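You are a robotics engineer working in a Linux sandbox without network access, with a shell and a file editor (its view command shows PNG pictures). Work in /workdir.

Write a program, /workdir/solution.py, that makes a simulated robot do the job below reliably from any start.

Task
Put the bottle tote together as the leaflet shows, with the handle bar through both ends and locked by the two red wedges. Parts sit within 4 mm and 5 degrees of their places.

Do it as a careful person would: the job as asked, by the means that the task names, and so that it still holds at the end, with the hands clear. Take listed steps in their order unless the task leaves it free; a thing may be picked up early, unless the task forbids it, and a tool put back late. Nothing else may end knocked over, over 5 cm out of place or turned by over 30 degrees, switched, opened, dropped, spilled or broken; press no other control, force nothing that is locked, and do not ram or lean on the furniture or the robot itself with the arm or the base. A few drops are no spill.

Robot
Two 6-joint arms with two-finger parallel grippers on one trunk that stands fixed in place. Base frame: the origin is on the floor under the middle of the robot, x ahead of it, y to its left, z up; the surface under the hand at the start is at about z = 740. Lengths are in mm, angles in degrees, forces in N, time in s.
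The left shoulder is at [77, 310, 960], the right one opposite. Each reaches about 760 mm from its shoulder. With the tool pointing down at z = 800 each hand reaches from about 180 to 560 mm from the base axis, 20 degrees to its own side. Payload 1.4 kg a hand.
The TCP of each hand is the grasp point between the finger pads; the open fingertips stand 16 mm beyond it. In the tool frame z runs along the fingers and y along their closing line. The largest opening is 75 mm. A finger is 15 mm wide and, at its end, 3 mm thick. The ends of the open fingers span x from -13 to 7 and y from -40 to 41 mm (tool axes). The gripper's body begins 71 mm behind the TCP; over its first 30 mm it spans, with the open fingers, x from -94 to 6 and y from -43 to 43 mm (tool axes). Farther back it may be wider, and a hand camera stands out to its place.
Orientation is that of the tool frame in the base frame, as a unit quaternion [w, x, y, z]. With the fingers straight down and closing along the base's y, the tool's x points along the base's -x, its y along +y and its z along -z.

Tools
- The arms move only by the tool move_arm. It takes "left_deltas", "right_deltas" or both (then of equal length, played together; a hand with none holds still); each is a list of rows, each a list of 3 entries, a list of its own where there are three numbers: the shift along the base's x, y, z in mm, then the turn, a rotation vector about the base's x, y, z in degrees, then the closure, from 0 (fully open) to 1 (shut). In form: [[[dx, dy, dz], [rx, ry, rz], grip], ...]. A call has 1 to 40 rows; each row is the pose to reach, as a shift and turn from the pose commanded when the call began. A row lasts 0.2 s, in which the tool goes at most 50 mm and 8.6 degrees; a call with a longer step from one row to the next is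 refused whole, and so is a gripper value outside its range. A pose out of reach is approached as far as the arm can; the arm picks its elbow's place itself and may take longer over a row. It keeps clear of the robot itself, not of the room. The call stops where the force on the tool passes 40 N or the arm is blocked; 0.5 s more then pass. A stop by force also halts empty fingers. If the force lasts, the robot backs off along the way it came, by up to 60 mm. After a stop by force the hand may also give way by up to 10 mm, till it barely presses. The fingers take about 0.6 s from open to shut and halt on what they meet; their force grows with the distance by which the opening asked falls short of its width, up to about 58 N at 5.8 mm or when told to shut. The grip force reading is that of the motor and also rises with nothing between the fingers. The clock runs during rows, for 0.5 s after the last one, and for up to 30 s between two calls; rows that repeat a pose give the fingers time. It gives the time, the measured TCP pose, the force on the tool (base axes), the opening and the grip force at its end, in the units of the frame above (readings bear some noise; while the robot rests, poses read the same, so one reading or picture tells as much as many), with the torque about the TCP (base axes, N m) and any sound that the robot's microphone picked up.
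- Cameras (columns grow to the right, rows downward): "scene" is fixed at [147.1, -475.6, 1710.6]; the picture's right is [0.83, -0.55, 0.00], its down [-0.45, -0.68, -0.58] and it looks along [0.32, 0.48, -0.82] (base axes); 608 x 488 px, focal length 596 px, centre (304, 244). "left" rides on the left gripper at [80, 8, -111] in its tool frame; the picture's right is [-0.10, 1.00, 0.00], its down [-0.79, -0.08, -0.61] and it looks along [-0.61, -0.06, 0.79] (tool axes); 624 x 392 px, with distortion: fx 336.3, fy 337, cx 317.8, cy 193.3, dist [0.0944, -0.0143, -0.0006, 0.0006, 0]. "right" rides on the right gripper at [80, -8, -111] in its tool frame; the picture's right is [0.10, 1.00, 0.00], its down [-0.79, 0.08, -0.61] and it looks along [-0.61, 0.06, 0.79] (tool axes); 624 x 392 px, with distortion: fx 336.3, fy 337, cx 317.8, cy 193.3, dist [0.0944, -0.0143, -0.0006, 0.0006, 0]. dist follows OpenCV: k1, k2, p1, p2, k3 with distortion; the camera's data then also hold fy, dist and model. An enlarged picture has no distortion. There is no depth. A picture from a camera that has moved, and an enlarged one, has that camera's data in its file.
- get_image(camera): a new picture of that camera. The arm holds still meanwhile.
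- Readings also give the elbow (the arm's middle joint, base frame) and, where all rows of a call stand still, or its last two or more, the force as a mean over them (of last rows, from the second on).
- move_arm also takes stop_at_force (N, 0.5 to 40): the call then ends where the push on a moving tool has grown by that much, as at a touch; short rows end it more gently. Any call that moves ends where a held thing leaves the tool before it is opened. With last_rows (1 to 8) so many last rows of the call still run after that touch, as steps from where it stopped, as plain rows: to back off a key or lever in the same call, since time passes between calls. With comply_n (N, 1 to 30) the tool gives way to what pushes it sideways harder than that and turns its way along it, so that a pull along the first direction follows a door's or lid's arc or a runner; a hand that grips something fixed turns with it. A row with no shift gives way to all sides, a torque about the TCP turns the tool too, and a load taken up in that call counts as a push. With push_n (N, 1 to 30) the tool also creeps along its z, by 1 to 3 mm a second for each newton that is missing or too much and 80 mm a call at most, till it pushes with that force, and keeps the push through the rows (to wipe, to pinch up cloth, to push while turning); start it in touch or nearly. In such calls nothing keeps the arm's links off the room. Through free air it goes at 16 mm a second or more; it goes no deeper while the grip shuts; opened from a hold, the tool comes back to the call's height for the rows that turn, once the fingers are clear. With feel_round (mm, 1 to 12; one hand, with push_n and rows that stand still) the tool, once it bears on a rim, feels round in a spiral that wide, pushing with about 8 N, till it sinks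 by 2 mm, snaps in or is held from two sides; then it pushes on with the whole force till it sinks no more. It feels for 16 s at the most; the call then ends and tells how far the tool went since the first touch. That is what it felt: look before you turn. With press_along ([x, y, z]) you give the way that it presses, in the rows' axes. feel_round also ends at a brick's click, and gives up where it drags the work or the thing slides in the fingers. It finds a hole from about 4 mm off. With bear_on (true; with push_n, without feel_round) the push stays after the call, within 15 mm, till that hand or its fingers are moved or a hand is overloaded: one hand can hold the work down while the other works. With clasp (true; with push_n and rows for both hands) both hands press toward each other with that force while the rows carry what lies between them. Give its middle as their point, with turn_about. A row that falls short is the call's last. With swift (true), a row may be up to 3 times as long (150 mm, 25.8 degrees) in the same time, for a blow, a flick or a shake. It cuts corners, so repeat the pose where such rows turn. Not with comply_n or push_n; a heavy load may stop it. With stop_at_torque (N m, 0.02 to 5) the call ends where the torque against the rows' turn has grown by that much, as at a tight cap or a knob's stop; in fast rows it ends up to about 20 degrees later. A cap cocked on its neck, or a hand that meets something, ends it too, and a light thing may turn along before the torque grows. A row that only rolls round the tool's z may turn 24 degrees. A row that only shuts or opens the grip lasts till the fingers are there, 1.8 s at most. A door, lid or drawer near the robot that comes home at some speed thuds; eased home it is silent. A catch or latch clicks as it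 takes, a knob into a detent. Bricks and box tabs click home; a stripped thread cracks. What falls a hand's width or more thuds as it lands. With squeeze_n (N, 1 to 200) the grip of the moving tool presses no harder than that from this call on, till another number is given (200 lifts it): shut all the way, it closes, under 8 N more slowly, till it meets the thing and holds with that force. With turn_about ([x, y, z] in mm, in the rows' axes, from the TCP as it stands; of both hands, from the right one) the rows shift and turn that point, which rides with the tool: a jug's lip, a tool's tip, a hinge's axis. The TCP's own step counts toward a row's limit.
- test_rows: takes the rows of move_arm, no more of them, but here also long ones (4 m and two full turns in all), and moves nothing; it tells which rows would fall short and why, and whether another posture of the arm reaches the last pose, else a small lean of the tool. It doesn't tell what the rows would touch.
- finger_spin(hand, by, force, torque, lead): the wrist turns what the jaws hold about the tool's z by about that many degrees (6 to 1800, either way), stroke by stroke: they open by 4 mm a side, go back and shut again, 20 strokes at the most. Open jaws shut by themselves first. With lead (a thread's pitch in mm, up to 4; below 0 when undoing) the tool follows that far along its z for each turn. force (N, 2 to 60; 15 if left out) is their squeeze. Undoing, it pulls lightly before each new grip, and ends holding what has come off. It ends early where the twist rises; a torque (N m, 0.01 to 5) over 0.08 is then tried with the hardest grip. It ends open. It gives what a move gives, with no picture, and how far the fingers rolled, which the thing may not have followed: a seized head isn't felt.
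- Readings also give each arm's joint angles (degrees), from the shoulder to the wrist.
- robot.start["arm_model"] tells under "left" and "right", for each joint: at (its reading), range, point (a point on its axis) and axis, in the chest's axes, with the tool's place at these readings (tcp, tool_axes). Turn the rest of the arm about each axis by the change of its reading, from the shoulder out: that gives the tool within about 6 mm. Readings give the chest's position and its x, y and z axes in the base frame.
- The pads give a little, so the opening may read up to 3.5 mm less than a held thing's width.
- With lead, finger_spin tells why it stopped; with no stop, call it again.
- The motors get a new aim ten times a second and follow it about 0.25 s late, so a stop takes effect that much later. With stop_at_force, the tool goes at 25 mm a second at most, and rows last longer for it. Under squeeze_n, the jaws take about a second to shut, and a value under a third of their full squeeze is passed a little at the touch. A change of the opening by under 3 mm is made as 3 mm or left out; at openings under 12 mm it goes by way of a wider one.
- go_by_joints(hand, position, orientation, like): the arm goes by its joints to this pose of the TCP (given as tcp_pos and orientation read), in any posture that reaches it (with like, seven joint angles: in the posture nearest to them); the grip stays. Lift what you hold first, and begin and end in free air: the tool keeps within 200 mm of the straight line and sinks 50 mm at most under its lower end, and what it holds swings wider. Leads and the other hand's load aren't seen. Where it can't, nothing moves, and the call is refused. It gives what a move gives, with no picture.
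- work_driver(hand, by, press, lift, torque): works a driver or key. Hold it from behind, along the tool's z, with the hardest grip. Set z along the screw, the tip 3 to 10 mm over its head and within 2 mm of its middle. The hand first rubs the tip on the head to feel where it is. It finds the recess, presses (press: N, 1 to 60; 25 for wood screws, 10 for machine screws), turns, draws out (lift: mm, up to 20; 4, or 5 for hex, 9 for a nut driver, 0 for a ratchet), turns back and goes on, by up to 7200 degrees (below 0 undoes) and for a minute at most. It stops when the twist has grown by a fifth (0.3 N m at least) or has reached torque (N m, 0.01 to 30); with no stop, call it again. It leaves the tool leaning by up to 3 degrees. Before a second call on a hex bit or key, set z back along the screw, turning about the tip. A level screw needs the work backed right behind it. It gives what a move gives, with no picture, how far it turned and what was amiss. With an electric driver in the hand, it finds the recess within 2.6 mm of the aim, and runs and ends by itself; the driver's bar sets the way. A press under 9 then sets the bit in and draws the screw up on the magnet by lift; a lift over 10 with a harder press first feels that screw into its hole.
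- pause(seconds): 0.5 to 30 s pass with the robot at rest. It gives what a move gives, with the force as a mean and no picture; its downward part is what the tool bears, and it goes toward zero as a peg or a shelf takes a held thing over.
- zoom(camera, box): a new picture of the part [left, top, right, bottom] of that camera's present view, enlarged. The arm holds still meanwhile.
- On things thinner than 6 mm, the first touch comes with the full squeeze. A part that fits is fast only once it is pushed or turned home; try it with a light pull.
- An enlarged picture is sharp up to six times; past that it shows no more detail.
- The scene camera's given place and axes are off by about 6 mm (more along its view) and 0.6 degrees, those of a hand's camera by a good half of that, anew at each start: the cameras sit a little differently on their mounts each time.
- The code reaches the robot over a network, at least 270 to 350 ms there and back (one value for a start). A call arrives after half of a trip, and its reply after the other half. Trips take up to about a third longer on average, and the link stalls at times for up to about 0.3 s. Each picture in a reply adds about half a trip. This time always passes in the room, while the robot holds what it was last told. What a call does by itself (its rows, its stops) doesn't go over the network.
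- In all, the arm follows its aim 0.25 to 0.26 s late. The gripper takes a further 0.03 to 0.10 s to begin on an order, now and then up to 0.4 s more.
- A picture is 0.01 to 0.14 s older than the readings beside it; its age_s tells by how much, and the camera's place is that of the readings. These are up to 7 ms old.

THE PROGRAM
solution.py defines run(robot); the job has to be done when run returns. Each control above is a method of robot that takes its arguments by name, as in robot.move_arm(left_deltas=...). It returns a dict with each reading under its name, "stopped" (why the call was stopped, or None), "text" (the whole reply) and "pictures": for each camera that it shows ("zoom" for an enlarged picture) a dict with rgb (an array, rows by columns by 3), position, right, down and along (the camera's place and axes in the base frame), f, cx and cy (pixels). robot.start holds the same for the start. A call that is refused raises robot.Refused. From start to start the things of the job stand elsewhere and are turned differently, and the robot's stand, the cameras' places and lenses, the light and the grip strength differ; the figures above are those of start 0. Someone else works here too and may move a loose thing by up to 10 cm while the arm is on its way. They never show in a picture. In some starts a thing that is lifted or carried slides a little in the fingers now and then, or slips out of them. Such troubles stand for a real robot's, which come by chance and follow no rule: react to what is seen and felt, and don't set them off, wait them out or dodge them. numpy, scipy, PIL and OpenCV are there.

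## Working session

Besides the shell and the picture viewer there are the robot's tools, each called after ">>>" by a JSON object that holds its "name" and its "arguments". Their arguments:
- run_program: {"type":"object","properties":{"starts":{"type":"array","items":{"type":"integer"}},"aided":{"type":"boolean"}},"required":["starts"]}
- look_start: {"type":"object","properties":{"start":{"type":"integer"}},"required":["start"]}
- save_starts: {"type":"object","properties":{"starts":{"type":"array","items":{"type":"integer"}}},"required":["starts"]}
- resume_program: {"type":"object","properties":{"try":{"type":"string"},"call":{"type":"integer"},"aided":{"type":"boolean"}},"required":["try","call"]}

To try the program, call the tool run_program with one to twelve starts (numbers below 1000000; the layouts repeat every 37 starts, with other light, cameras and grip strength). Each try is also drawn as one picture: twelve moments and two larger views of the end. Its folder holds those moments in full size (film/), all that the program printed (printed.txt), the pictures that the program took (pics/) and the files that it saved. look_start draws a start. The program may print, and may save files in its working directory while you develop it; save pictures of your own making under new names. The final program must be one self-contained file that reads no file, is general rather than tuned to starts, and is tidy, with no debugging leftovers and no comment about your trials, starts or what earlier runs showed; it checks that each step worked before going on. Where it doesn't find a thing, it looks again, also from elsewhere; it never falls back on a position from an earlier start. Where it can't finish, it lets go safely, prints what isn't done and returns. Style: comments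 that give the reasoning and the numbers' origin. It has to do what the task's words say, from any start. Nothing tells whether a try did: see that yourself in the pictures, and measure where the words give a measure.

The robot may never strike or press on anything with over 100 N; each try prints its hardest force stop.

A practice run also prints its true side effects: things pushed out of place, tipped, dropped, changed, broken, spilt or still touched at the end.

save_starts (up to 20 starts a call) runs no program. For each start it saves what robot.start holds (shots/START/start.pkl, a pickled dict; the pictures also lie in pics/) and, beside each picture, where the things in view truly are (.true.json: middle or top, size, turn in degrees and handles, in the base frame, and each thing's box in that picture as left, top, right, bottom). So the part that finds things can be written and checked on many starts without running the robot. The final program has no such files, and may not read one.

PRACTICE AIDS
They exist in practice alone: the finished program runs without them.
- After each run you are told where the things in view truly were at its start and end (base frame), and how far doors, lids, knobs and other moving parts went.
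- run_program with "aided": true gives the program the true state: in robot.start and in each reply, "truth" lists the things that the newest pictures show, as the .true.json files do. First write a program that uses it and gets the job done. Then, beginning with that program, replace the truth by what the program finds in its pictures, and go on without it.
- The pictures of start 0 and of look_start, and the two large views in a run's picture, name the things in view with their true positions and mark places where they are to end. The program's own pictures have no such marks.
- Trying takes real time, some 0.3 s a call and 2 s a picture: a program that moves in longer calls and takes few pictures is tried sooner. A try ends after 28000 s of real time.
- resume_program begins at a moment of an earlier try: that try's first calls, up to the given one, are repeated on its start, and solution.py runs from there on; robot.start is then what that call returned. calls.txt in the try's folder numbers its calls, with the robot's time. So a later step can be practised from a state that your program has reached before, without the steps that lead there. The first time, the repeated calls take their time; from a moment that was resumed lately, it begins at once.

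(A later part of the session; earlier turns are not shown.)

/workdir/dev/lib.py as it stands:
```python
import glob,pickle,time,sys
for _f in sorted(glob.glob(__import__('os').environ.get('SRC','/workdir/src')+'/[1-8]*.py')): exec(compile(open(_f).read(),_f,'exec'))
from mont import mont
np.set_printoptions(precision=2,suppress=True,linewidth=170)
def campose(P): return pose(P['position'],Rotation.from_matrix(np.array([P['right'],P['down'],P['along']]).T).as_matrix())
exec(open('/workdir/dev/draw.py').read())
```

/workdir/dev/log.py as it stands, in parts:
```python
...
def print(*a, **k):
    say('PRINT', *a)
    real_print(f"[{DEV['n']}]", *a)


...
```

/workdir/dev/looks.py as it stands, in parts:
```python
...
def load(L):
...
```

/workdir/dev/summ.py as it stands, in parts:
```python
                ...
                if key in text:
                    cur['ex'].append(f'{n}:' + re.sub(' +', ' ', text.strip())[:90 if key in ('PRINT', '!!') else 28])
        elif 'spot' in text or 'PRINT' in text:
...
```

>>> {"name": "run_program", "arguments": {"starts": [1,2,4,6,9,10,11,13,15,17,18,19], "aided": true}}

```text
start 1: the program ran to its end; ended at 1567 s after 586 calls; force stops 0; side effects: none; picture: runs/018_start1/film.png
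truly, at the start (base frame, mm): tote end middle [460.0, 320.0, 849.0], turned 0.0 degrees; tote end middle [460.0, 255.0, 849.0], turned 0.0 degrees; long divider middle [505.0, -280.0, 793.0], turned -90.0 degrees; short divider middle [450.0, 190.0, 789.0], turned 0.0 degrees; side rail middle [337.0, -307.0, 745.0], turned 92.0 degrees; side rail middle [450.0, -280.0, 775.0], turned -90.0 degrees; handle bar middle [640.0, -280.0, 778.0], turned -90.0 degrees; tusk wedge middle [405.0, 385.0, 790.0], turned 0.0 degrees; tusk wedge middle [475.0, 385.0, 790.0], turned 0.0 degrees; tote floor middle [475.0, 0.0, 764.0], turned -90.0 degrees; tote board middle [520.0, 0.0, 764.0], turned -90.0 degrees
truly, at the end (base frame, mm): tote end middle [474.0, 94.0, 859.0], turned 0.0 degrees; tote end middle [475.0, -95.0, 859.0], turned 0.0 degrees; long divider middle [475.0, 0.0, 803.0], turned -90.0 degrees; short divider middle [475.0, -1.0, 807.0], turned 0.0 degrees; side rail middle [407.0, -1.0, 833.0], turned -90.0 degrees; side rail middle [543.0, 0.0, 833.0], turned -90.0 degrees; handle bar middle [475.0, 0.0, 926.0], turned -90.0 degrees; tusk wedge middle [475.0, 106.0, 939.0], turned -1.0 degrees; tusk wedge middle [476.0, -107.0, 939.0], turned 0.0 degrees
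[312] the right arm was stopped: out of reach
[429] the handle bar doesn't go in

start 2: the program ran to its end; ended at 1425 s after 527 calls; force stops 0; side effects: none; picture: runs/018_start2/film.png
truly, at the start (base frame, mm): tote end middle [460.0, 370.0, 849.0], turned 0.0 degrees; tote end middle [460.0, 305.0, 849.0], turned 0.0 degrees; long divider middle [505.0, -230.0, 793.0], turned -90.0 degrees; short divider middle [450.0, 240.0, 789.0], turned 0.0 degrees; side rail middle [339.0, -296.0, 755.0], turned 115.0 degrees; side rail middle [450.0, -230.0, 775.0], turned -90.0 degrees; handle bar middle [640.0, -230.0, 778.0], turned -90.0 degrees; tusk wedge middle [405.0, 435.0, 790.0], turned 0.0 degrees; tusk wedge middle [475.0, 435.0, 790.0], turned 0.0 degrees
truly, at the end (base frame, mm): tote end middle [476.0, -44.0, 859.0], turned 0.0 degrees; tote end middle [476.0, 144.0, 859.0], turned 0.0 degrees; long divider middle [476.0, 49.0, 803.0], turned -90.0 degrees; short divider middle [476.0, 50.0, 807.0], turned 0.0 degrees; side rail middle [408.0, 50.0, 833.0], turned -90.0 degrees; side rail middle [544.0, 50.0, 833.0], turned -90.0 degrees; handle bar middle [476.0, 49.0, 926.0], turned -90.0 degrees; tusk wedge middle [477.0, 157.0, 939.0], turned -1.0 degrees; tusk wedge middle [477.0, -58.0, 939.0], turned -1.0 degrees
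[333] the handle bar has slid in the fingers

start 4: the program ran to its end; ended at 1079 s after 444 calls; force stops 0; side effects: none; picture: runs/018_start4/film.png
truly, at the start (base frame, mm): tote end middle [460.0, 320.0, 849.0], turned 0.0 degrees; tote end middle [460.0, 255.0, 849.0], turned 0.0 degrees; long divider middle [505.0, -280.0, 793.0], turned -90.0 degrees; short divider middle [450.0, 190.0, 789.0], turned 0.0 degrees; side rail middle [395.0, -280.0, 775.0], turned -90.0 degrees; side rail middle [566.0, -301.0, 775.0], turned 110.0 degrees; handle bar middle [640.0, -280.0, 778.0], turned -90.0 degrees; tusk wedge middle [405.0, 385.0, 790.0], turned 0.0 degrees; tusk wedge middle [475.0, 385.0, 790.0], turned 0.0 degrees
truly, at the end (base frame, mm): tote end middle [475.0, 94.0, 859.0], turned 0.0 degrees; tote end middle [475.0, -94.0, 859.0], turned 0.0 degrees; long divider middle [476.0, 0.0, 803.0], turned -90.0 degrees; short divider middle [476.0, 0.0, 807.0], turned 0.0 degrees; side rail middle [543.0, -1.0, 833.0], turned -90.0 degrees; side rail middle [407.0, -1.0, 833.0], turned 90.0 degrees; handle bar middle [475.0, 0.0, 926.0], turned -90.0 degrees; tusk wedge middle [476.0, 106.0, 939.0], turned -1.0 degrees; tusk wedge middle [475.0, -107.0, 939.0], turned -2.0 degrees
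[246] the rail 2 has moved
[249] the rail 2 has moved
[266] the rail has slid in the fingers

start 6: the program ran to its end; ended at 1213 s after 480 calls; force stops 0; side effects: none; picture: runs/018_start6/film.png
truly, at the start (base frame, mm): tote end middle [460.0, 320.0, 849.0], turned 0.0 degrees; tote end middle [460.0, 255.0, 849.0], turned 0.0 degrees; long divider middle [505.0, -280.0, 793.0], turned -90.0 degrees; short divider middle [450.0, 190.0, 789.0], turned 0.0 degrees; side rail middle [395.0, -280.0, 775.0], turned -90.0 degrees; side rail middle [573.0, -263.0, 775.0], turned 104.0 degrees; handle bar middle [640.0, -280.0, 778.0], turned -90.0 degrees; tusk wedge middle [405.0, 385.0, 790.0], turned 0.0 degrees; tusk wedge middle [475.0, 385.0, 790.0], turned 0.0 degrees; tote floor middle [475.0, 0.0, 764.0], turned -90.0 degrees; tote board middle [520.0, 0.0, 764.0], turned -90.0 degrees
truly, at the end (base frame, mm): tote end middle [476.0, 92.0, 859.0], turned 0.0 degrees; tote end middle [476.0, -94.0, 859.0], turned 0.0 degrees; long divider middle [475.0, -1.0, 803.0], turned -90.0 degrees; short divider middle [475.0, -1.0, 807.0], turned 0.0 degrees; side rail middle [544.0, -1.0, 833.0], turned -90.0 degrees; side rail middle [408.0, -1.0, 833.0], turned -90.0 degrees; handle bar middle [476.0, -1.0, 926.0], turned -90.0 degrees; tusk wedge middle [477.0, 106.0, 939.0], turned 0.0 degrees; tusk wedge middle [475.0, -108.0, 939.0], turned -1.0 degrees
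[175] the part slipped out of the fingers

start 9: the program ran to its end; ended at 1220 s after 510 calls; force stops 0; side effects: none; picture: runs/018_start9/film.png
truly, at the start (base frame, mm): tote end middle [510.0, 320.0, 849.0], turned 0.0 degrees; tote end middle [510.0, 255.0, 849.0], turned 0.0 degrees; long divider middle [555.0, -280.0, 793.0], turned -90.0 degrees; short divider middle [500.0, 190.0, 789.0], turned 0.0 degrees; side rail middle [445.0, -280.0, 775.0], turned -90.0 degrees; side rail middle [633.0, -317.0, 775.0], turned 104.0 degrees; handle bar middle [690.0, -280.0, 778.0], turned -90.0 degrees; tusk wedge middle [455.0, 385.0, 790.0], turned 0.0 degrees; tusk wedge middle [525.0, 385.0, 790.0], turned 0.0 degrees
truly, at the end (base frame, mm): tote end middle [525.0, 94.0, 859.0], turned 0.0 degrees; tote end middle [525.0, -94.0, 859.0], turned 0.0 degrees; long divider middle [525.0, 0.0, 803.0], turned -90.0 degrees; short divider middle [525.0, 0.0, 807.0], turned 0.0 degrees; side rail middle [593.0, 0.0, 833.0], turned -90.0 degrees; side rail middle [458.0, 0.0, 833.0], turned -90.0 degrees; handle bar middle [526.0, 0.0, 926.0], turned 90.0 degrees; tusk wedge middle [526.0, 107.0, 939.0], turned 0.0 degrees; tusk wedge middle [526.0, -107.0, 939.0], turned -1.0 degrees

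start 10: the program ran to its end; ended at 1080 s after 441 calls; force stops 0; side effects: none; picture: runs/018_start10/film.png
truly, at the start (base frame, mm): tote end middle [460.0, 370.0, 849.0], turned 0.0 degrees; tote end middle [460.0, 305.0, 849.0], turned 0.0 degrees; long divider middle [505.0, -230.0, 793.0], turned -90.0 degrees; short divider middle [450.0, 240.0, 789.0], turned 0.0 degrees; side rail middle [395.0, -230.0, 775.0], turned -90.0 degrees; side rail middle [569.0, -223.0, 775.0], turned 100.0 degrees; handle bar middle [640.0, -230.0, 778.0], turned -90.0 degrees; tusk wedge middle [405.0, 435.0, 790.0], turned 0.0 degrees; tusk wedge middle [475.0, 435.0, 790.0], turned 0.0 degrees
truly, at the end (base frame, mm): tote end middle [476.0, -44.0, 859.0], turned 0.0 degrees; tote end middle [476.0, 144.0, 859.0], turned 0.0 degrees; long divider middle [476.0, 51.0, 803.0], turned -90.0 degrees; short divider middle [476.0, 50.0, 807.0], turned 0.0 degrees; side rail middle [544.0, 50.0, 833.0], turned -90.0 degrees; side rail middle [408.0, 50.0, 833.0], turned 90.0 degrees; handle bar middle [476.0, 50.0, 926.0], turned -90.0 degrees; tusk wedge middle [477.0, 156.0, 939.0], turned 0.0 degrees; tusk wedge middle [476.0, -57.0, 939.0], turned -1.0 degrees

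start 11: the program ran to its end; ended at 1349 s after 525 calls; force stops 0; side effects: none; picture: runs/018_start11/film.png
truly, at the start (base frame, mm): tote end middle [460.0, 320.0, 849.0], turned 0.0 degrees; tote end middle [460.0, 255.0, 849.0], turned 0.0 degrees; long divider middle [505.0, -280.0, 793.0], turned -90.0 degrees; short divider middle [450.0, 190.0, 789.0], turned 0.0 degrees; side rail middle [360.0, -183.0, 774.0], turned 160.0 degrees; side rail middle [594.0, -339.0, 775.0], turned 82.0 degrees; handle bar middle [640.0, -280.0, 778.0], turned -90.0 degrees; tusk wedge middle [405.0, 385.0, 790.0], turned 0.0 degrees; tusk wedge middle [475.0, 385.0, 790.0], turned 0.0 degrees
truly, at the end (base frame, mm): tote end middle [476.0, 94.0, 859.0], turned 0.0 degrees; tote end middle [476.0, -94.0, 859.0], turned 0.0 degrees; long divider middle [476.0, 1.0, 803.0], turned -90.0 degrees; short divider middle [477.0, 1.0, 807.0], turned 0.0 degrees; side rail middle [544.0, 0.0, 833.0], turned -90.0 degrees; side rail middle [408.0, 0.0, 833.0], turned 90.0 degrees; handle bar middle [476.0, 0.0, 926.0], turned -90.0 degrees; tusk wedge middle [477.0, 107.0, 939.0], turned -1.0 degrees; tusk wedge middle [476.0, -107.0, 939.0], turned -1.0 degrees
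[157] the part slipped out of the fingers
[283] the rail 2 isn't where it was

start 13: the program ran to its end; ended at 1203 s after 473 calls; force stops 0; side effects: none; picture: runs/018_start13/film.png
truly, at the start (base frame, mm): tote end middle [460.0, 420.0, 849.0], turned 0.0 degrees; tote end middle [460.0, 355.0, 849.0], turned 0.0 degrees; long divider middle [505.0, -180.0, 793.0], turned -90.0 degrees; short divider middle [450.0, 290.0, 789.0], turned 0.0 degrees; side rail middle [395.0, -215.0, 775.0], turned 90.0 degrees; side rail middle [450.0, -180.0, 775.0], turned -90.0 degrees; handle bar middle [640.0, -180.0, 778.0], turned -90.0 degrees; tusk wedge middle [405.0, 485.0, 790.0], turned 0.0 degrees; tusk wedge middle [475.0, 485.0, 790.0], turned 0.0 degrees; tote floor middle [475.0, 100.0, 764.0], turned -90.0 degrees; tote board middle [520.0, 100.0, 764.0], turned -90.0 degrees
truly, at the end (base frame, mm): tote end middle [475.0, 6.0, 859.0], turned 0.0 degrees; tote end middle [476.0, 194.0, 859.0], turned 0.0 degrees; long divider middle [475.0, 101.0, 803.0], turned -90.0 degrees; short divider middle [475.0, 101.0, 807.0], turned 0.0 degrees; side rail middle [408.0, 100.0, 833.0], turned 90.0 degrees; side rail middle [544.0, 100.0, 833.0], turned -90.0 degrees; handle bar middle [476.0, 100.0, 926.0], turned -90.0 degrees; tusk wedge middle [476.0, -7.0, 939.0], turned 0.0 degrees; tusk wedge middle [477.0, 207.0, 939.0], turned 0.0 degrees
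[246] the part slipped out of the fingers

start 15: the program ran to its end; ended at 1245 s after 492 calls; force stops 0; side effects: none; picture: runs/018_start15/film.png
truly, at the start (base frame, mm): tote end middle [460.0, 320.0, 849.0], turned 0.0 degrees; tote end middle [460.0, 255.0, 849.0], turned 0.0 degrees; long divider middle [505.0, -280.0, 793.0], turned -90.0 degrees; short divider middle [450.0, 190.0, 789.0], turned 0.0 degrees; side rail middle [485.0, -148.0, 775.0], turned -7.0 degrees; side rail middle [566.0, -305.0, 775.0], turned 84.0 degrees; handle bar middle [640.0, -280.0, 778.0], turned -90.0 degrees; tusk wedge middle [405.0, 385.0, 790.0], turned 0.0 degrees; tusk wedge middle [475.0, 385.0, 790.0], turned 0.0 degrees
truly, at the end (base frame, mm): tote end middle [476.0, 94.0, 859.0], turned 0.0 degrees; tote end middle [475.0, -93.0, 859.0], turned 0.0 degrees; long divider middle [476.0, 1.0, 803.0], turned -90.0 degrees; short divider middle [476.0, 1.0, 807.0], turned 0.0 degrees; side rail middle [544.0, 0.0, 833.0], turned -90.0 degrees; side rail middle [408.0, 1.0, 833.0], turned 90.0 degrees; handle bar middle [476.0, 1.0, 926.0], turned -91.0 degrees; tusk wedge middle [477.0, 108.0, 939.0], turned -1.0 degrees; tusk wedge middle [474.0, -106.0, 939.0], turned -1.0 degrees
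[72] the part slipped out of the fingers

start 17: the program ran to its end; ended at 1131 s after 454 calls; force stops 0; side effects: none; picture: runs/018_start17/film.png
truly, at the start (base frame, mm): tote end middle [460.0, 320.0, 849.0], turned 0.0 degrees; tote end middle [460.0, 255.0, 849.0], turned 0.0 degrees; long divider middle [505.0, -280.0, 793.0], turned -90.0 degrees; short divider middle [450.0, 190.0, 789.0], turned 0.0 degrees; side rail middle [425.0, -345.0, 775.0], turned -90.0 degrees; side rail middle [450.0, -280.0, 775.0], turned -90.0 degrees; handle bar middle [640.0, -280.0, 778.0], turned -90.0 degrees; tusk wedge middle [405.0, 385.0, 790.0], turned 0.0 degrees; tusk wedge middle [475.0, 385.0, 790.0], turned 0.0 degrees
truly, at the end (base frame, mm): tote end middle [475.0, 94.0, 859.0], turned 0.0 degrees; tote end middle [475.0, -94.0, 859.0], turned 0.0 degrees; long divider middle [475.0, 1.0, 803.0], turned -90.0 degrees; short divider middle [475.0, 1.0, 807.0], turned 0.0 degrees; side rail middle [544.0, 0.0, 833.0], turned 90.0 degrees; side rail middle [407.0, 0.0, 833.0], turned 90.0 degrees; handle bar middle [475.0, 0.0, 926.0], turned -90.0 degrees; tusk wedge middle [476.0, 106.0, 939.0], turned 0.0 degrees; tusk wedge middle [475.0, -108.0, 939.0], turned -1.0 degrees
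[199] the right arm can't reach there
[242] the part slipped out of the fingers

start 18: the program ran to its end; ended at 628 s after 181 calls; force stops 0; side effects: none; picture: runs/018_start18/film.png
truly, at the start (base frame, mm): tote end middle [510.0, 420.0, 849.0], turned 0.0 degrees; tote end middle [510.0, 355.0, 849.0], turned 0.0 degrees; long divider middle [555.0, -180.0, 793.0], turned -90.0 degrees; short divider middle [500.0, 290.0, 789.0], turned 0.0 degrees; side rail middle [421.0, -216.0, 775.0], turned 105.0 degrees; side rail middle [500.0, -180.0, 775.0], turned -90.0 degrees; handle bar middle [690.0, -180.0, 778.0], turned -90.0 degrees; tusk wedge middle [455.0, 485.0, 790.0], turned 0.0 degrees; tusk wedge middle [525.0, 485.0, 790.0], turned 0.0 degrees; tote floor middle [525.0, 100.0, 764.0], turned -90.0 degrees; tote board middle [570.0, 100.0, 764.0], turned -90.0 degrees
truly, at the end (base frame, mm): tote end middle [526.0, 5.0, 859.0], turned 0.0 degrees; tote end middle [526.0, 193.0, 859.0], turned 0.0 degrees; long divider middle [253.0, -202.0, 744.0], turned -161.0 degrees; short divider middle [500.0, 290.0, 789.0], turned 0.0 degrees; side rail middle [386.0, -225.0, 745.0], turned 99.0 degrees; side rail middle [500.0, -180.0, 775.0], turned -90.0 degrees; handle bar middle [690.0, -180.0, 778.0], turned -90.0 degrees; tusk wedge middle [455.0, 485.0, 790.0], turned 0.0 degrees; tusk wedge middle [525.0, 485.0, 790.0], turned 0.0 degrees
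[151] the fingers shut to 0 mm on a width of 8 mm
[173] Not finished: the rail 1 is nowhere to be seen.  Still to go in: long divider, short divider, rail, rail, handle bar, wedge, wedge

start 19: the program ran to its end; ended at 1358 s after 512 calls; force stops 0; side effects: none; picture: runs/018_start19/film.png
truly, at the start (base frame, mm): tote end middle [510.0, 370.0, 849.0], turned 0.0 degrees; tote end middle [510.0, 305.0, 849.0], turned 0.0 degrees; long divider middle [555.0, -230.0, 793.0], turned -90.0 degrees; short divider middle [500.0, 240.0, 789.0], turned 0.0 degrees; side rail middle [445.0, -230.0, 775.0], turned -90.0 degrees; side rail middle [607.0, -279.0, 775.0], turned 97.0 degrees; handle bar middle [690.0, -230.0, 778.0], turned -90.0 degrees; tusk wedge middle [455.0, 435.0, 790.0], turned 0.0 degrees; tusk wedge middle [525.0, 435.0, 790.0], turned 0.0 degrees
truly, at the end (base frame, mm): tote end middle [526.0, -44.0, 859.0], turned 0.0 degrees; tote end middle [526.0, 144.0, 859.0], turned 0.0 degrees; long divider middle [526.0, 50.0, 803.0], turned -90.0 degrees; short divider middle [526.0, 51.0, 807.0], turned 3.0 degrees; side rail middle [594.0, 51.0, 833.0], turned -90.0 degrees; side rail middle [458.0, 51.0, 833.0], turned -90.0 degrees; handle bar middle [526.0, 50.0, 926.0], turned -90.0 degrees; tusk wedge middle [527.0, -58.0, 939.0], turned -2.0 degrees; tusk wedge middle [527.0, 156.0, 939.0], turned 0.0 degrees
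[261] the fingers shut to 0 mm on a width of 40 mm
[264] the rail 2 isn't where it was
[326] the fingers shut to 28 mm on a width of 20 mm
[344] the handle bar has slid in the fingers
[344] there is no grasp that gets the handle bar to its place
```

```bash
cd /workdir; sed -n '/long divider TAKE/,$p' runs/018_start18/log.txt | cut -c1-215 | sed 's/sd\[[^]]*\]//' | head -48
```

```text
[127   339s r  485] long divider TAKE right long divider cost 5.1 act 0.0  at [92.  0. 24.] z [-0.77, -0.0, -0.64] x [ 0.6  0.  -0.8] open 30 back 45.0
[132   365s r  515]    look r:94/0.69 s:293/0.92 | long divider 60/1.00 w1.00 [  29.9 -279.6   38.7] yaw -89.9 up [-0.1 -0.1]  ERR [-0.1  0.4  0.7] yaw 0.1 truetilt 0
[136   376s r  521]    gripped 7.5 of 8.0 lag [ 0.   0.2 -0.7  0.6 -0.  -0.2]
[137   378s r  539] long divider PASS left long divider cost 4.4 act 0.5  at [-67.   0.  77.] z [-0.17, -0.0, -0.98] x [-1.   0.   0.2] open 24 back 60.0
[144   405s r  596]    look l:38/0.53 r:176/0.73 | long divider 27/0.64 w0.34 [-155.  -224.2  166.7] yaw -150.0 up [-7.9 52.6]  ERR [-4.  18.8 12.7] yaw 1.0 truetilt 68
[151   426s r  616] PRINT the fingers shut to 0 mm on a width of 8 mm
[152   426s r  625] spot rail 1 False 1 [-104.2 -316.2   20.5] yaw -74.9 up [0.3 0.3] ERR [34.8  8.8 30.5] yaw 6.1 truetilt 90
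[153   426s r  639] spot rail 1 False 2 [-104.2 -316.2   20.5] yaw -74.9 up [0.3 0.3] ERR [34.8  8.8 30.5] yaw 6.1 truetilt 90
[155   442s r  654]    look l:158/0.86
[156   442s r  673] spot rail 1 False 4 [-104.2 -316.2   20.5] yaw -74.9 up [0.3 0.3] ERR [34.8  8.8 30.5] yaw 6.1 truetilt 90
[157   442s r  694] spot rail 1 False 5 [-104.2 -316.2   20.5] yaw -74.9 up [0.3 0.3] ERR [34.8  8.8 30.5] yaw 6.1 truetilt 90
[160   470s r  713]    look l:87/0.86
[161   470s r  756] spot rail 1 False 7 [-104.2 -316.2   20.5] yaw -74.9 up [0.3 0.3] ERR [34.8  8.8 30.5] yaw 6.1 truetilt 90
[163   487s r  773]    look l:173/0.75
[164   487s r  797] spot rail 1 False 9 [-104.2 -316.2   20.5] yaw -74.9 up [0.3 0.3] ERR [34.8  8.8 30.5] yaw 6.1 truetilt 90
[165   487s r  850] spot rail 1 False 10 [-104.2 -316.2   20.5] yaw -74.9 up [0.3 0.3] ERR [34.8  8.8 30.5] yaw 6.1 truetilt 90
[167   521s r  868]    look l:70/0.90
[168   521s r  906] spot rail 1 False 12 [-104.2 -316.2   20.5] yaw -74.9 up [0.3 0.3] ERR [34.8  8.8 30.5] yaw 6.1 truetilt 90
[169   521s r 1003] spot rail 1 False 13 [-104.2 -316.2   20.5] yaw -74.9 up [0.3 0.3] ERR [34.8  8.8 30.5] yaw 6.1 truetilt 90
[170   521s r 1073] spot rail 1 False 14 [-104.2 -316.2   20.5] yaw -74.9 up [0.3 0.3] ERR [34.8  8.8 30.5] yaw 6.1 truetilt 90
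[172   580s r 1101]    look l:120/0.97
[173   580s r 1142] spot rail 1 False 14 [-104.2 -316.2   20.5] yaw -74.9 up [0.3 0.3] ERR [34.8  8.8 30.5] yaw 6.1 truetilt 90
[173   580s r 1142] PRINT Not finished: the rail 1 is nowhere to be seen.  Still to go in: long divider, short divider, rail, rail, handle bar, wedge, wedge
[181   628s r 1184] END
```

View /workdir/runs/018_start18/L144.jpg

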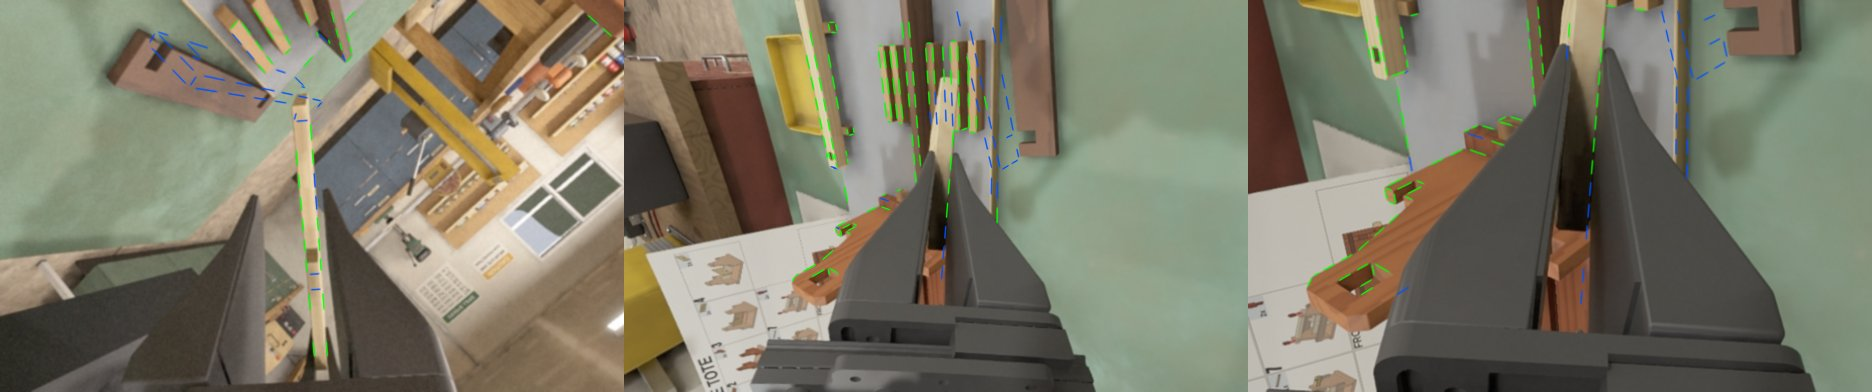

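```bash
cd /workdir && ls runs/018_start18 | tr '\n' ' ' | cut -c1-900; python3 - <<'E'
import pickle,numpy as np
np.set_printoptions(precision=0,suppress=True)
R=pickle.load(open(f'/workdir/runs/018_start18/log.pkl','rb'))
for k in range(135,153):
    name,kw,r=R[k]
    side=[s for s in ('left','right') if s+'_deltas' in kw]
    t=[(np.array(x['centre']),x['yaw'],x['tilt']) for x in (r.get('truth') or {'things':[]})['things'] if x['name']=='long divider'] if isinstance(r.get('truth'),dict) else [(np.array(x['centre']),x['yaw'],x['tilt']) for x in r.get('truth') or [] if x['name']=='long divider']
    if side:
        s=side[0]; print(k,s,len(kw[s+'_deltas']),'clock',r['clock'],np.array(r[s+'_tcp_pos']),r['left_opening'],r['right_opening'],'heard' in r['text'] and r['text'].split('heard')[1][:20])
    else: print(k,name,kw,t)
E
```

```text
L003.jpg L006.jpg L008.jpg L010.jpg L012.jpg L015.jpg L017.jpg L019.jpg L022.jpg L024.jpg L032.jpg L044.jpg L049.jpg L060.jpg L068.jpg L073.jpg L080.jpg L083.jpg L087.jpg L093.jpg L105.jpg L110.jpg L115.jpg L120.jpg L127.jpg L132.jpg L144.jpg L155.jpg L160.jpg L163.jpg L167.jpg L172.jpg calls.txt film film.png log.pkl log.txt pics printed.txt solution.py state_028.pkl state_038.pkl state_088.pkl state_098.pkl state_127.pkl state_137.pkl 
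135 right 3 clock 374.1 [ 553. -273.  781.] 28.4 29.6 False
136 right 3 clock 376.0 [ 554. -272.  782.] 28.4 7.5 False
137 right 7 clock 378.4 [ 553. -271.  818.] 28.4 7.5 False
138 right 26 clock 388.8 [ 393. -184.  923.] 28.4 7.5 False
139 right 25 clock 394.7 [ 315. -169.  974.] 28.4 7.5 False
140 left 22 clock 400.1 [ 423.  349. 1009.] 23.5 7.5 False
141 left 22 clock 405.4 [386.  -9. 926.] 23.5 7.5 False
142 zoom {'camera': 'left', 'box': [74, 0, 591, 324]} [(array([ 374., -143.,  909.]), -151.0, 68)]
143 zoom {'camera': 'right', 'box': [138, 127, 475, 338]} [(array([ 374., -143.,  909.]), -151.0, 68)]
144 get_image {'camera': 'right'} [(array([ 374., -143.,  909.]), -151.0, 68)]
145 left 4 clock 415.6 [391. -25. 925.] 23.5 7.5 False
146 left 6 clock 417.7 [400. -58. 906.] 23.5 7.5 False
147 left 3 clock 419.2 [403. -67. 898.] 23.5 7.5 False
148 left 3 clock 420.9 [404. -68. 899.] 0.0 7.5 False
149 left 2 clock 422.3 [404. -68. 899.] 0.0 7.5 False
150 left 2 clock 423.8 [404. -68. 899.] 24.1 7.5 False
151 left 9 clock 426.5 [389. -16. 928.] 24.1 7.5 False
152 zoom {'camera': 'scene', 'box': [305, 108, 472, 242]} [(array([ 374., -143.,  909.]), -150.0, 69)]
```

```bash
cd /workdir && cat > dev/track.py <<'E'
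"""When a kind of part truly moved: track.py RUN NAME"""
import pickle,sys,numpy as np
R=pickle.load(open(f'/workdir/runs/{sys.argv[1]}/log.pkl','rb')); seen=[]
lo,hi=(int(sys.argv[3]),int(sys.argv[4])) if len(sys.argv)>3 else (0,9999)
last=None
for k,(name,kw,r) in enumerate(R):
    t=r.get('truth') or []; t=t['things'] if isinstance(t,dict) else t
    for x in t:
        if sys.argv[2] in x['name']:
            v=np.r_[x['centre'],x['tilt']]
            if not any(np.abs(v-s).max()<2.5 for s in seen[-6:]):
                seen.append(v)
                if lo<=k<=hi: print(k,'(prev pic',last,')',np.round(x['centre']).tolist(),'yaw',x['yaw'],'tilt',x['tilt'])
    if t: last=k
E
python3 dev/track.py 018_start18 rail; sed -i 's/\[:90 if key in/[:48 if key in/; s/for key in (.PRINT., .!!., .spot., .FOLLOWED., .distrust.)/for key in ("PRINT", "spot", "distrust")/' dev/summ.py; python3 dev/summ.py runs/018_start{1,2,4,19} | cut -c1-330 | grep -v "end TAKE\|short divider TAKE"
```

```text
0 (prev pic None ) [421.0, -216.0, 775.0] yaw 105.0 tilt 0
0 (prev pic None ) [500.0, -180.0, 775.0] yaw -90.0 tilt 0
138 (prev pic 137 ) [386.0, -225.0, 745.0] yaw 99.0 tilt 90
== runs/018_start1
   28 spot bar True 13 [ 165.1 -280.1 23.1] yaw -90.0 up [-0.8 0.1] ERR [ 0.1 -0.1 0.1] yaw -0.0 truetilt 0
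   100 long divider TAKE r c2.8 {114:spot rail 1 True 2 [-138. -3} | 114 long divider PUT r c3.9 adv5 | 
   197 rail TAKE r c4.9 | 206 rail PUT r c6.0 adv5 | 
   238 rail TAKE r c6.8 | 248 rail PASS l c1.9 | 261 rail PUT l c1.7 adv6 | 
   294 handle bar TAKE r c9.3 | 304 handle bar PUT r c6.1 {312:PRINT the right arm was stopped: out of reach} | 312 handle bar PASS l c5.5 | 327 handle bar PUT l c5.6 adv25 {342:distrust right 1.5; 351:distrust right 1.5; 386:distrust right 1.5; 390:distrust right 1.5; 394:distrust right 1.5; 418:distrust right 3.5; 429:PRINT th
   500 wedge TAKE l c2.2 | 510 wedge PUT l c1.4 adv3 | 
   540 wedge TAKE l c1.7 | 550 wedge PUT l c2.0 adv3 | 586 END 1567s real 3016 | 
== runs/018_start2
   27 spot rail 1 True 13 [-136. -346.1 0.3] yaw -65.5 up [-51.4 -24.1] ERR [-0. -0.1 0.3] yaw -0.5 truetilt 98
   107 long divider TAKE r c3.5 | 118 long divider PUT r c8.1 adv5 | 
   209 rail TAKE r c5.2 | 218 rail PUT r c6.4 adv6 | 
   252 rail TAKE r c3.1 | 265 rail PASS l c2.0 | 279 rail PUT l c2.0 adv5 | 
   315 handle bar TAKE r c9.4 | 326 handle bar PUT r c6.1 adv1 {333:PRINT the handle bar has slid in the fingers} | 333 handle bar PASS l c6.8 | 348 handle bar PUT l c6.0 adv19 {366:distrust right 1.5; 374:distrust right 1.5; 401:distrust right 1.5; 406:distrust right 1.5} | 
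   444 wedge TAKE l c2.0 | 454 wedge PUT l c1.5 adv4 | 
   485 wedge TAKE l c1.7 | 495 wedge PUT l c1.8 adv3 | 527 END 1425s real 2730 | 
== runs/018_start4
   101 long divider TAKE r c3.2 {112:spot rail 2 False 1 [ -25. -; 113:spot rail 2 False 2 [ -25. -; 117:spot rail 2 False 4 [ -25. -; 118:spot rail 2 True 5 [ 100.2 -} | 118 long divider PUT r c4.6 adv5 | 
   201 rail TAKE r c5.0 | 210 rail PUT r c6.0 adv5 | 
   242 rail TAKE r c2.3 {246:PRINT the rail 2 has moved} | 
   246 rail TAKE r c1.8 {249:PRINT the rail 2 has moved} | 
   249 rail TAKE r c2.4 | 259 rail PUT r c2.3 adv1 {266:PRINT the rail has slid in the fingers} | 266 rail PUT r c11.2 adv6 | 
   301 handle bar TAKE r c9.8 | 312 handle bar PUT r c7.0 adv9 {326:distrust left 1.5} | 
   358 wedge TAKE l c2.1 | 368 wedge PUT l c1.4 adv4 | 
   399 wedge TAKE l c1.7 | 408 wedge PUT l c1.9 adv3 | 444 END 1079s real 2073 | 
== runs/018_start19
   106 long divider TAKE r c3.5 {117:spot rail 2 False 1 [ -25. -; 118:spot rail 2 True 2 [ 69.3 -2} | 118 long divider PUT r c9.9 adv5 | 
   206 rail TAKE r c5.1 | 215 rail PUT r c9.6 adv6 | 
   248 rail TAKE l c3.9 {261:PRINT the fingers shut to 0 mm on a width of 40 } | 
   261 rail TAKE l c5.1 {264:PRINT the rail 2 isn't where it was; 270:spot rail 2 True 2 [ 82.5 -3} | 
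   270 rail TAKE r c3.0 | 279 rail PUT r c2.0 adv9 | 
   315 handle bar TAKE r c11.1 {326:PRINT the fingers shut to 28 mm on a width of 20} | 
   326 handle bar TAKE r c10.0 | 336 handle bar PUT r c8.4 adv1 {344:PRINT the handle bar has slid in the fingers; 344:PRINT there is no grasp that gets the handle bar; 357:spot bar True 3 [-191. 81.5 } | 
   357 handle bar TAKE r c1.6 | 365 handle bar PASS l c6.3 | 378 handle bar PUT l c5.7 adv9 | 
   425 wedge TAKE l c1.9 | 435 wedge PUT l c1.4 adv4 | 
   466 wedge TAKE l c1.6 | 475 wedge PUT l c1.8 adv3 | 512 END 1358s real 2446 | 
```

```bash
cd /workdir && cat dev/colour.py; cat dev/looks.py; cat dev/harvest.py | head -50; cat dev/replay.py | head -60
```

```text
def colour_share(body, views, bodies):
    """Of the places where the views should show the body, the share that looks more like it than what is behind."""
    matches = [np.zeros(0, bool)]
    for view in views:
        others = [other for other in bodies + view.screens if other is not body]
        pixels, depth = view.project(apply(body.T, body.solid.filling[:150]))
        pixels = pixels[view.shows(pixels) & (depth > 30)]
        if len(pixels):
            eye, rays = view.camera.T[:3, 3], view.rays(pixels)
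            reach, which, _ = cast(eye, rays, others)
            colours, looks = view.colours(pixels), looks_of(others, which)
            behind = np.where(looks[:, 2] < 0.5, hue_misfit(view, colours, looks), 9)
            match = hue_misfit(view, colours, np.array(HUES[body.solid.material])) < np.minimum(behind + 0.3, 2)
            matches.append(match[cast(eye, rays, [body])[0] < reach])
    matches = np.concatenate(matches)
    return matches.sum() / max(len(matches), 1)


from lib import *
from PIL import Image
ROBOT=[TRUNK]+(FINGERS+[PALM]+LIMBS)*2
def load(L):
    cams={}
    screens=[Body('r',s,T) for s,T in zip(ROBOT,L['screens'])]
    views=[]; files=list(L['files'])
    for i in range(len(files)-1):
        if L['cams'][i][0]==L['cams'][i+1][0]: files[i],files[i+1]=files[i+1],files[i]
    for f,p,(n,T,tint) in zip(files,L['pics'],L['cams']):
        if n not in cams: cams[n]=Camera(n,T); cams[n].tint=tint
        views.append(View(cams[n],dict(p,rgb=np.array(Image.open(f).convert('RGB'))),screens))
    bodies=[Body(n,globals()[s],T) for n,s,T,_ in L['bodies']]
    return cams,views,bodies
def all_looks(runs):
    for r in runs:
        for L in pickle.load(open(f'/workdir/runs/{r}/looks.pkl','rb')): yield r,L
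"""Replays a run and stores each look's views and poses, for work on the vision alone."""
from replay import *
run_=sys.argv[1]
R=Replay(run_)
out=[]
ol=Bench.look
NAMES={id(v):k for k,v in list(globals().items()) if isinstance(v,Solid)}
def look(self,arms,around=None,sought=None):
    f=ol(self,arms,around,sought)
    t=R.log[R.k][2].get('truth')
    n=len(f.views)
    out.append(dict(k=R.k,files=R.files[R.p-n:R.p],pics=[{k:v for k,v in w.picture.items() if k!='rgb'} for w in f.views],
        cams=[(w.camera.name,w.camera.T,w.camera.tint) for w in f.views],bodies=[(b.name,NAMES[id(b.solid)],b.T,b.parent and b.parent.side) for b in f.bodies],
        screens=[b.T for b in self.robot_bodies],sought=[b.name for b in (sought or {})],seated=[b.name for b in self.seated],truth=t,trunk=self.trunk.T))
    return f
Bench.look=look
try: run(R)
except Done: pass
print(run_,len(out),R.k)
pickle.dump(out,open(run_+'/looks.pkl','wb'))
"""Replays a recorded try offline: from replay import *; R=Replay('runs/010_start0')"""
from lib import *
import os
from PIL import Image
class Done(BaseException): pass
class Replay:
    class Refused(Exception): pass
    def __init__(self,folder,stop=10**9):
        self.log=pickle.load(open(folder+'/log.pkl','rb')); self.k=0; self.stop=stop
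        self.files=[f for f in sorted(glob.glob(folder+'/pics/*.png'),key=lambda f:int(os.path.basename(f).split('_')[0])) if not os.path.basename(f).startswith('000')]
        self.start=self.log[0][2]; self.p=0
        for p in self.start['pictures'].values(): p['rgb']=cv2.imdecode(p['rgb'],1)
    def __getattr__(self,name):
        def call(**kw):
            self.k+=1
            if self.k>self.stop or self.k>=len(self.log): raise Done()
            n,k0,r=self.log[self.k]
            if n!=name: print('DIVERGED',self.k,n,name); raise Done()
            r=dict(r); r['pictures']={c:dict(p) for c,p in r['pictures'].items()}
            for p in r['pictures'].values():
                p['rgb']=np.array(Image.open(self.files[self.p]).convert('RGB')); self.p+=1
            return r
        return call
def use_log():
    g=sys.modules['lib'].__dict__
    exec(open('/workdir/dev/log.py').read(),g); g['DEV']['draw']=False
    return g
```

```bash
cd /workdir && for s in 1 4 19 11; do echo == $s; grep -E "^\[ *2[0-9] .*    rail|spot rail" runs/018_start$s/log.txt | cut -c1-150 | head -5; done
```

```text
== 1
[ 28    98s r   96]    rail 1 [ -80. -280.   20.] yaw -90.0 up [ 0. -0.] ERR [-55.   0.   0.] yaw 0.0 truetilt 0
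[ 28    98s r   96]    rail 2 [ -25.  -280.1   20.1] yaw -90.0 up [0.2 0. ] ERR [-0.  -0.1  0.1] yaw -0.0 truetilt 0
[114   291s r  418] spot rail 1 True 2 [-138.  -307.    -9.8] yaw -87.9 up [-57.3  -2.1] ERR [-0.   0.   0.2] yaw 0.1 truetilt 90
== 4
[ 28   103s r   86]    rail 1 [ -80.  -280.2   20. ] yaw -90.0 up [ 0.3 -0.1] ERR [-0.  -0.2  0. ] yaw 0.0 truetilt 0
[ 28   103s r   86]    rail 2 [ -25. -280.   20.] yaw -90.0 up [ 0. -0.] ERR [55.  0.  0.] yaw 0.0 truetilt 0
[112   274s r  361] spot rail 2 False 1 [ -25. -280.   20.] yaw -90.0 up [ 0. -0.] ERR [55.  0.  0.] yaw 0.0 truetilt 0
[113   274s r  381] spot rail 2 False 2 [ -25. -280.   20.] yaw -90.0 up [ 0. -0.] ERR [55.  0.  0.] yaw 0.0 truetilt 0
[117   294s r  427] spot rail 2 False 4 [ -25. -280.   20.] yaw -90.0 up [ 0. -0.] ERR [55.  0.  0.] yaw 0.0 truetilt 0
== 19
[117   292s r  397] spot rail 2 False 1 [ -25. -280.   20.] yaw -90.0 up [ 0. -0.] ERR [55.  0.  0.] yaw 0.0 truetilt 0
[118   292s r  422] spot rail 2 True 2 [  69.3 -290.5   44.6] yaw 101.2 up [  7.7 -15.3] ERR [-12.7  38.5  24.6] yaw 4.2 truetilt 0
[270   683s r 1231] spot rail 2 True 2 [  82.5 -329.    20. ] yaw -84.0 up [0.1 0.1] ERR [-0.5 -0.   0. ] yaw 0.0 truetilt 0
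== 11
[ 28   113s r  129]    rail 1 [ -80. -280.   20.] yaw -90.0 up [ 0. -0.] ERR [ 35. -97.   1.] yaw -70.0 truetilt 7
[ 28   113s r  129]    rail 2 [ -25. -280.   20.] yaw -90.0 up [ 0. -0.] ERR [ 90. -97.   1.] yaw -70.0 truetilt 7
[109   299s r  444] spot rail 1 True 2 [-115.1 -183.4   19. ] yaw 160.5 up [-7.4 -0.2] ERR [-0.1 -0.4  0. ] yaw 0.5 truetilt 7
[110   299s r  457] spot rail 2 False 1 [ -25. -280.   20.] yaw -90.0 up [ 0. -0.] ERR [ 90. -97.   1.] yaw -70.0 truetilt 7
[111   299s r  473] spot rail 2 False 2 [ -25. -280.   20.] yaw -90.0 up [ 0. -0.] ERR [ 90. -97.   1.] yaw -70.0 truetilt 7
```

```bash
cd /workdir && wc -l src/*.py && ls runs | tail -20 && cat dev/build.sh
```

```text
   243 src/10_geom.py
    53 src/15_kit.py
   362 src/20_vision.py
    94 src/25_search.py
    74 src/30_kin.py
   184 src/40_arm.py
   118 src/45_jobs.py
   419 src/50_plan.py
   315 src/60_eyes.py
   421 src/70_work.py
  2283 total
017_start15
017_start17
017_start18
017_start3
017_start4
017_start6
017_start7
017_start9
018_start1
018_start10
018_start11
018_start13
018_start15
018_start17
018_start18
018_start19
018_start2
018_start4
018_start6
018_start9
#!/bin/bash
# usage: build.sh extra files...
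cd /workdir; cat src/[0-8]*.py "$@" > solution.py; python3 -m py_compile solution.py
```

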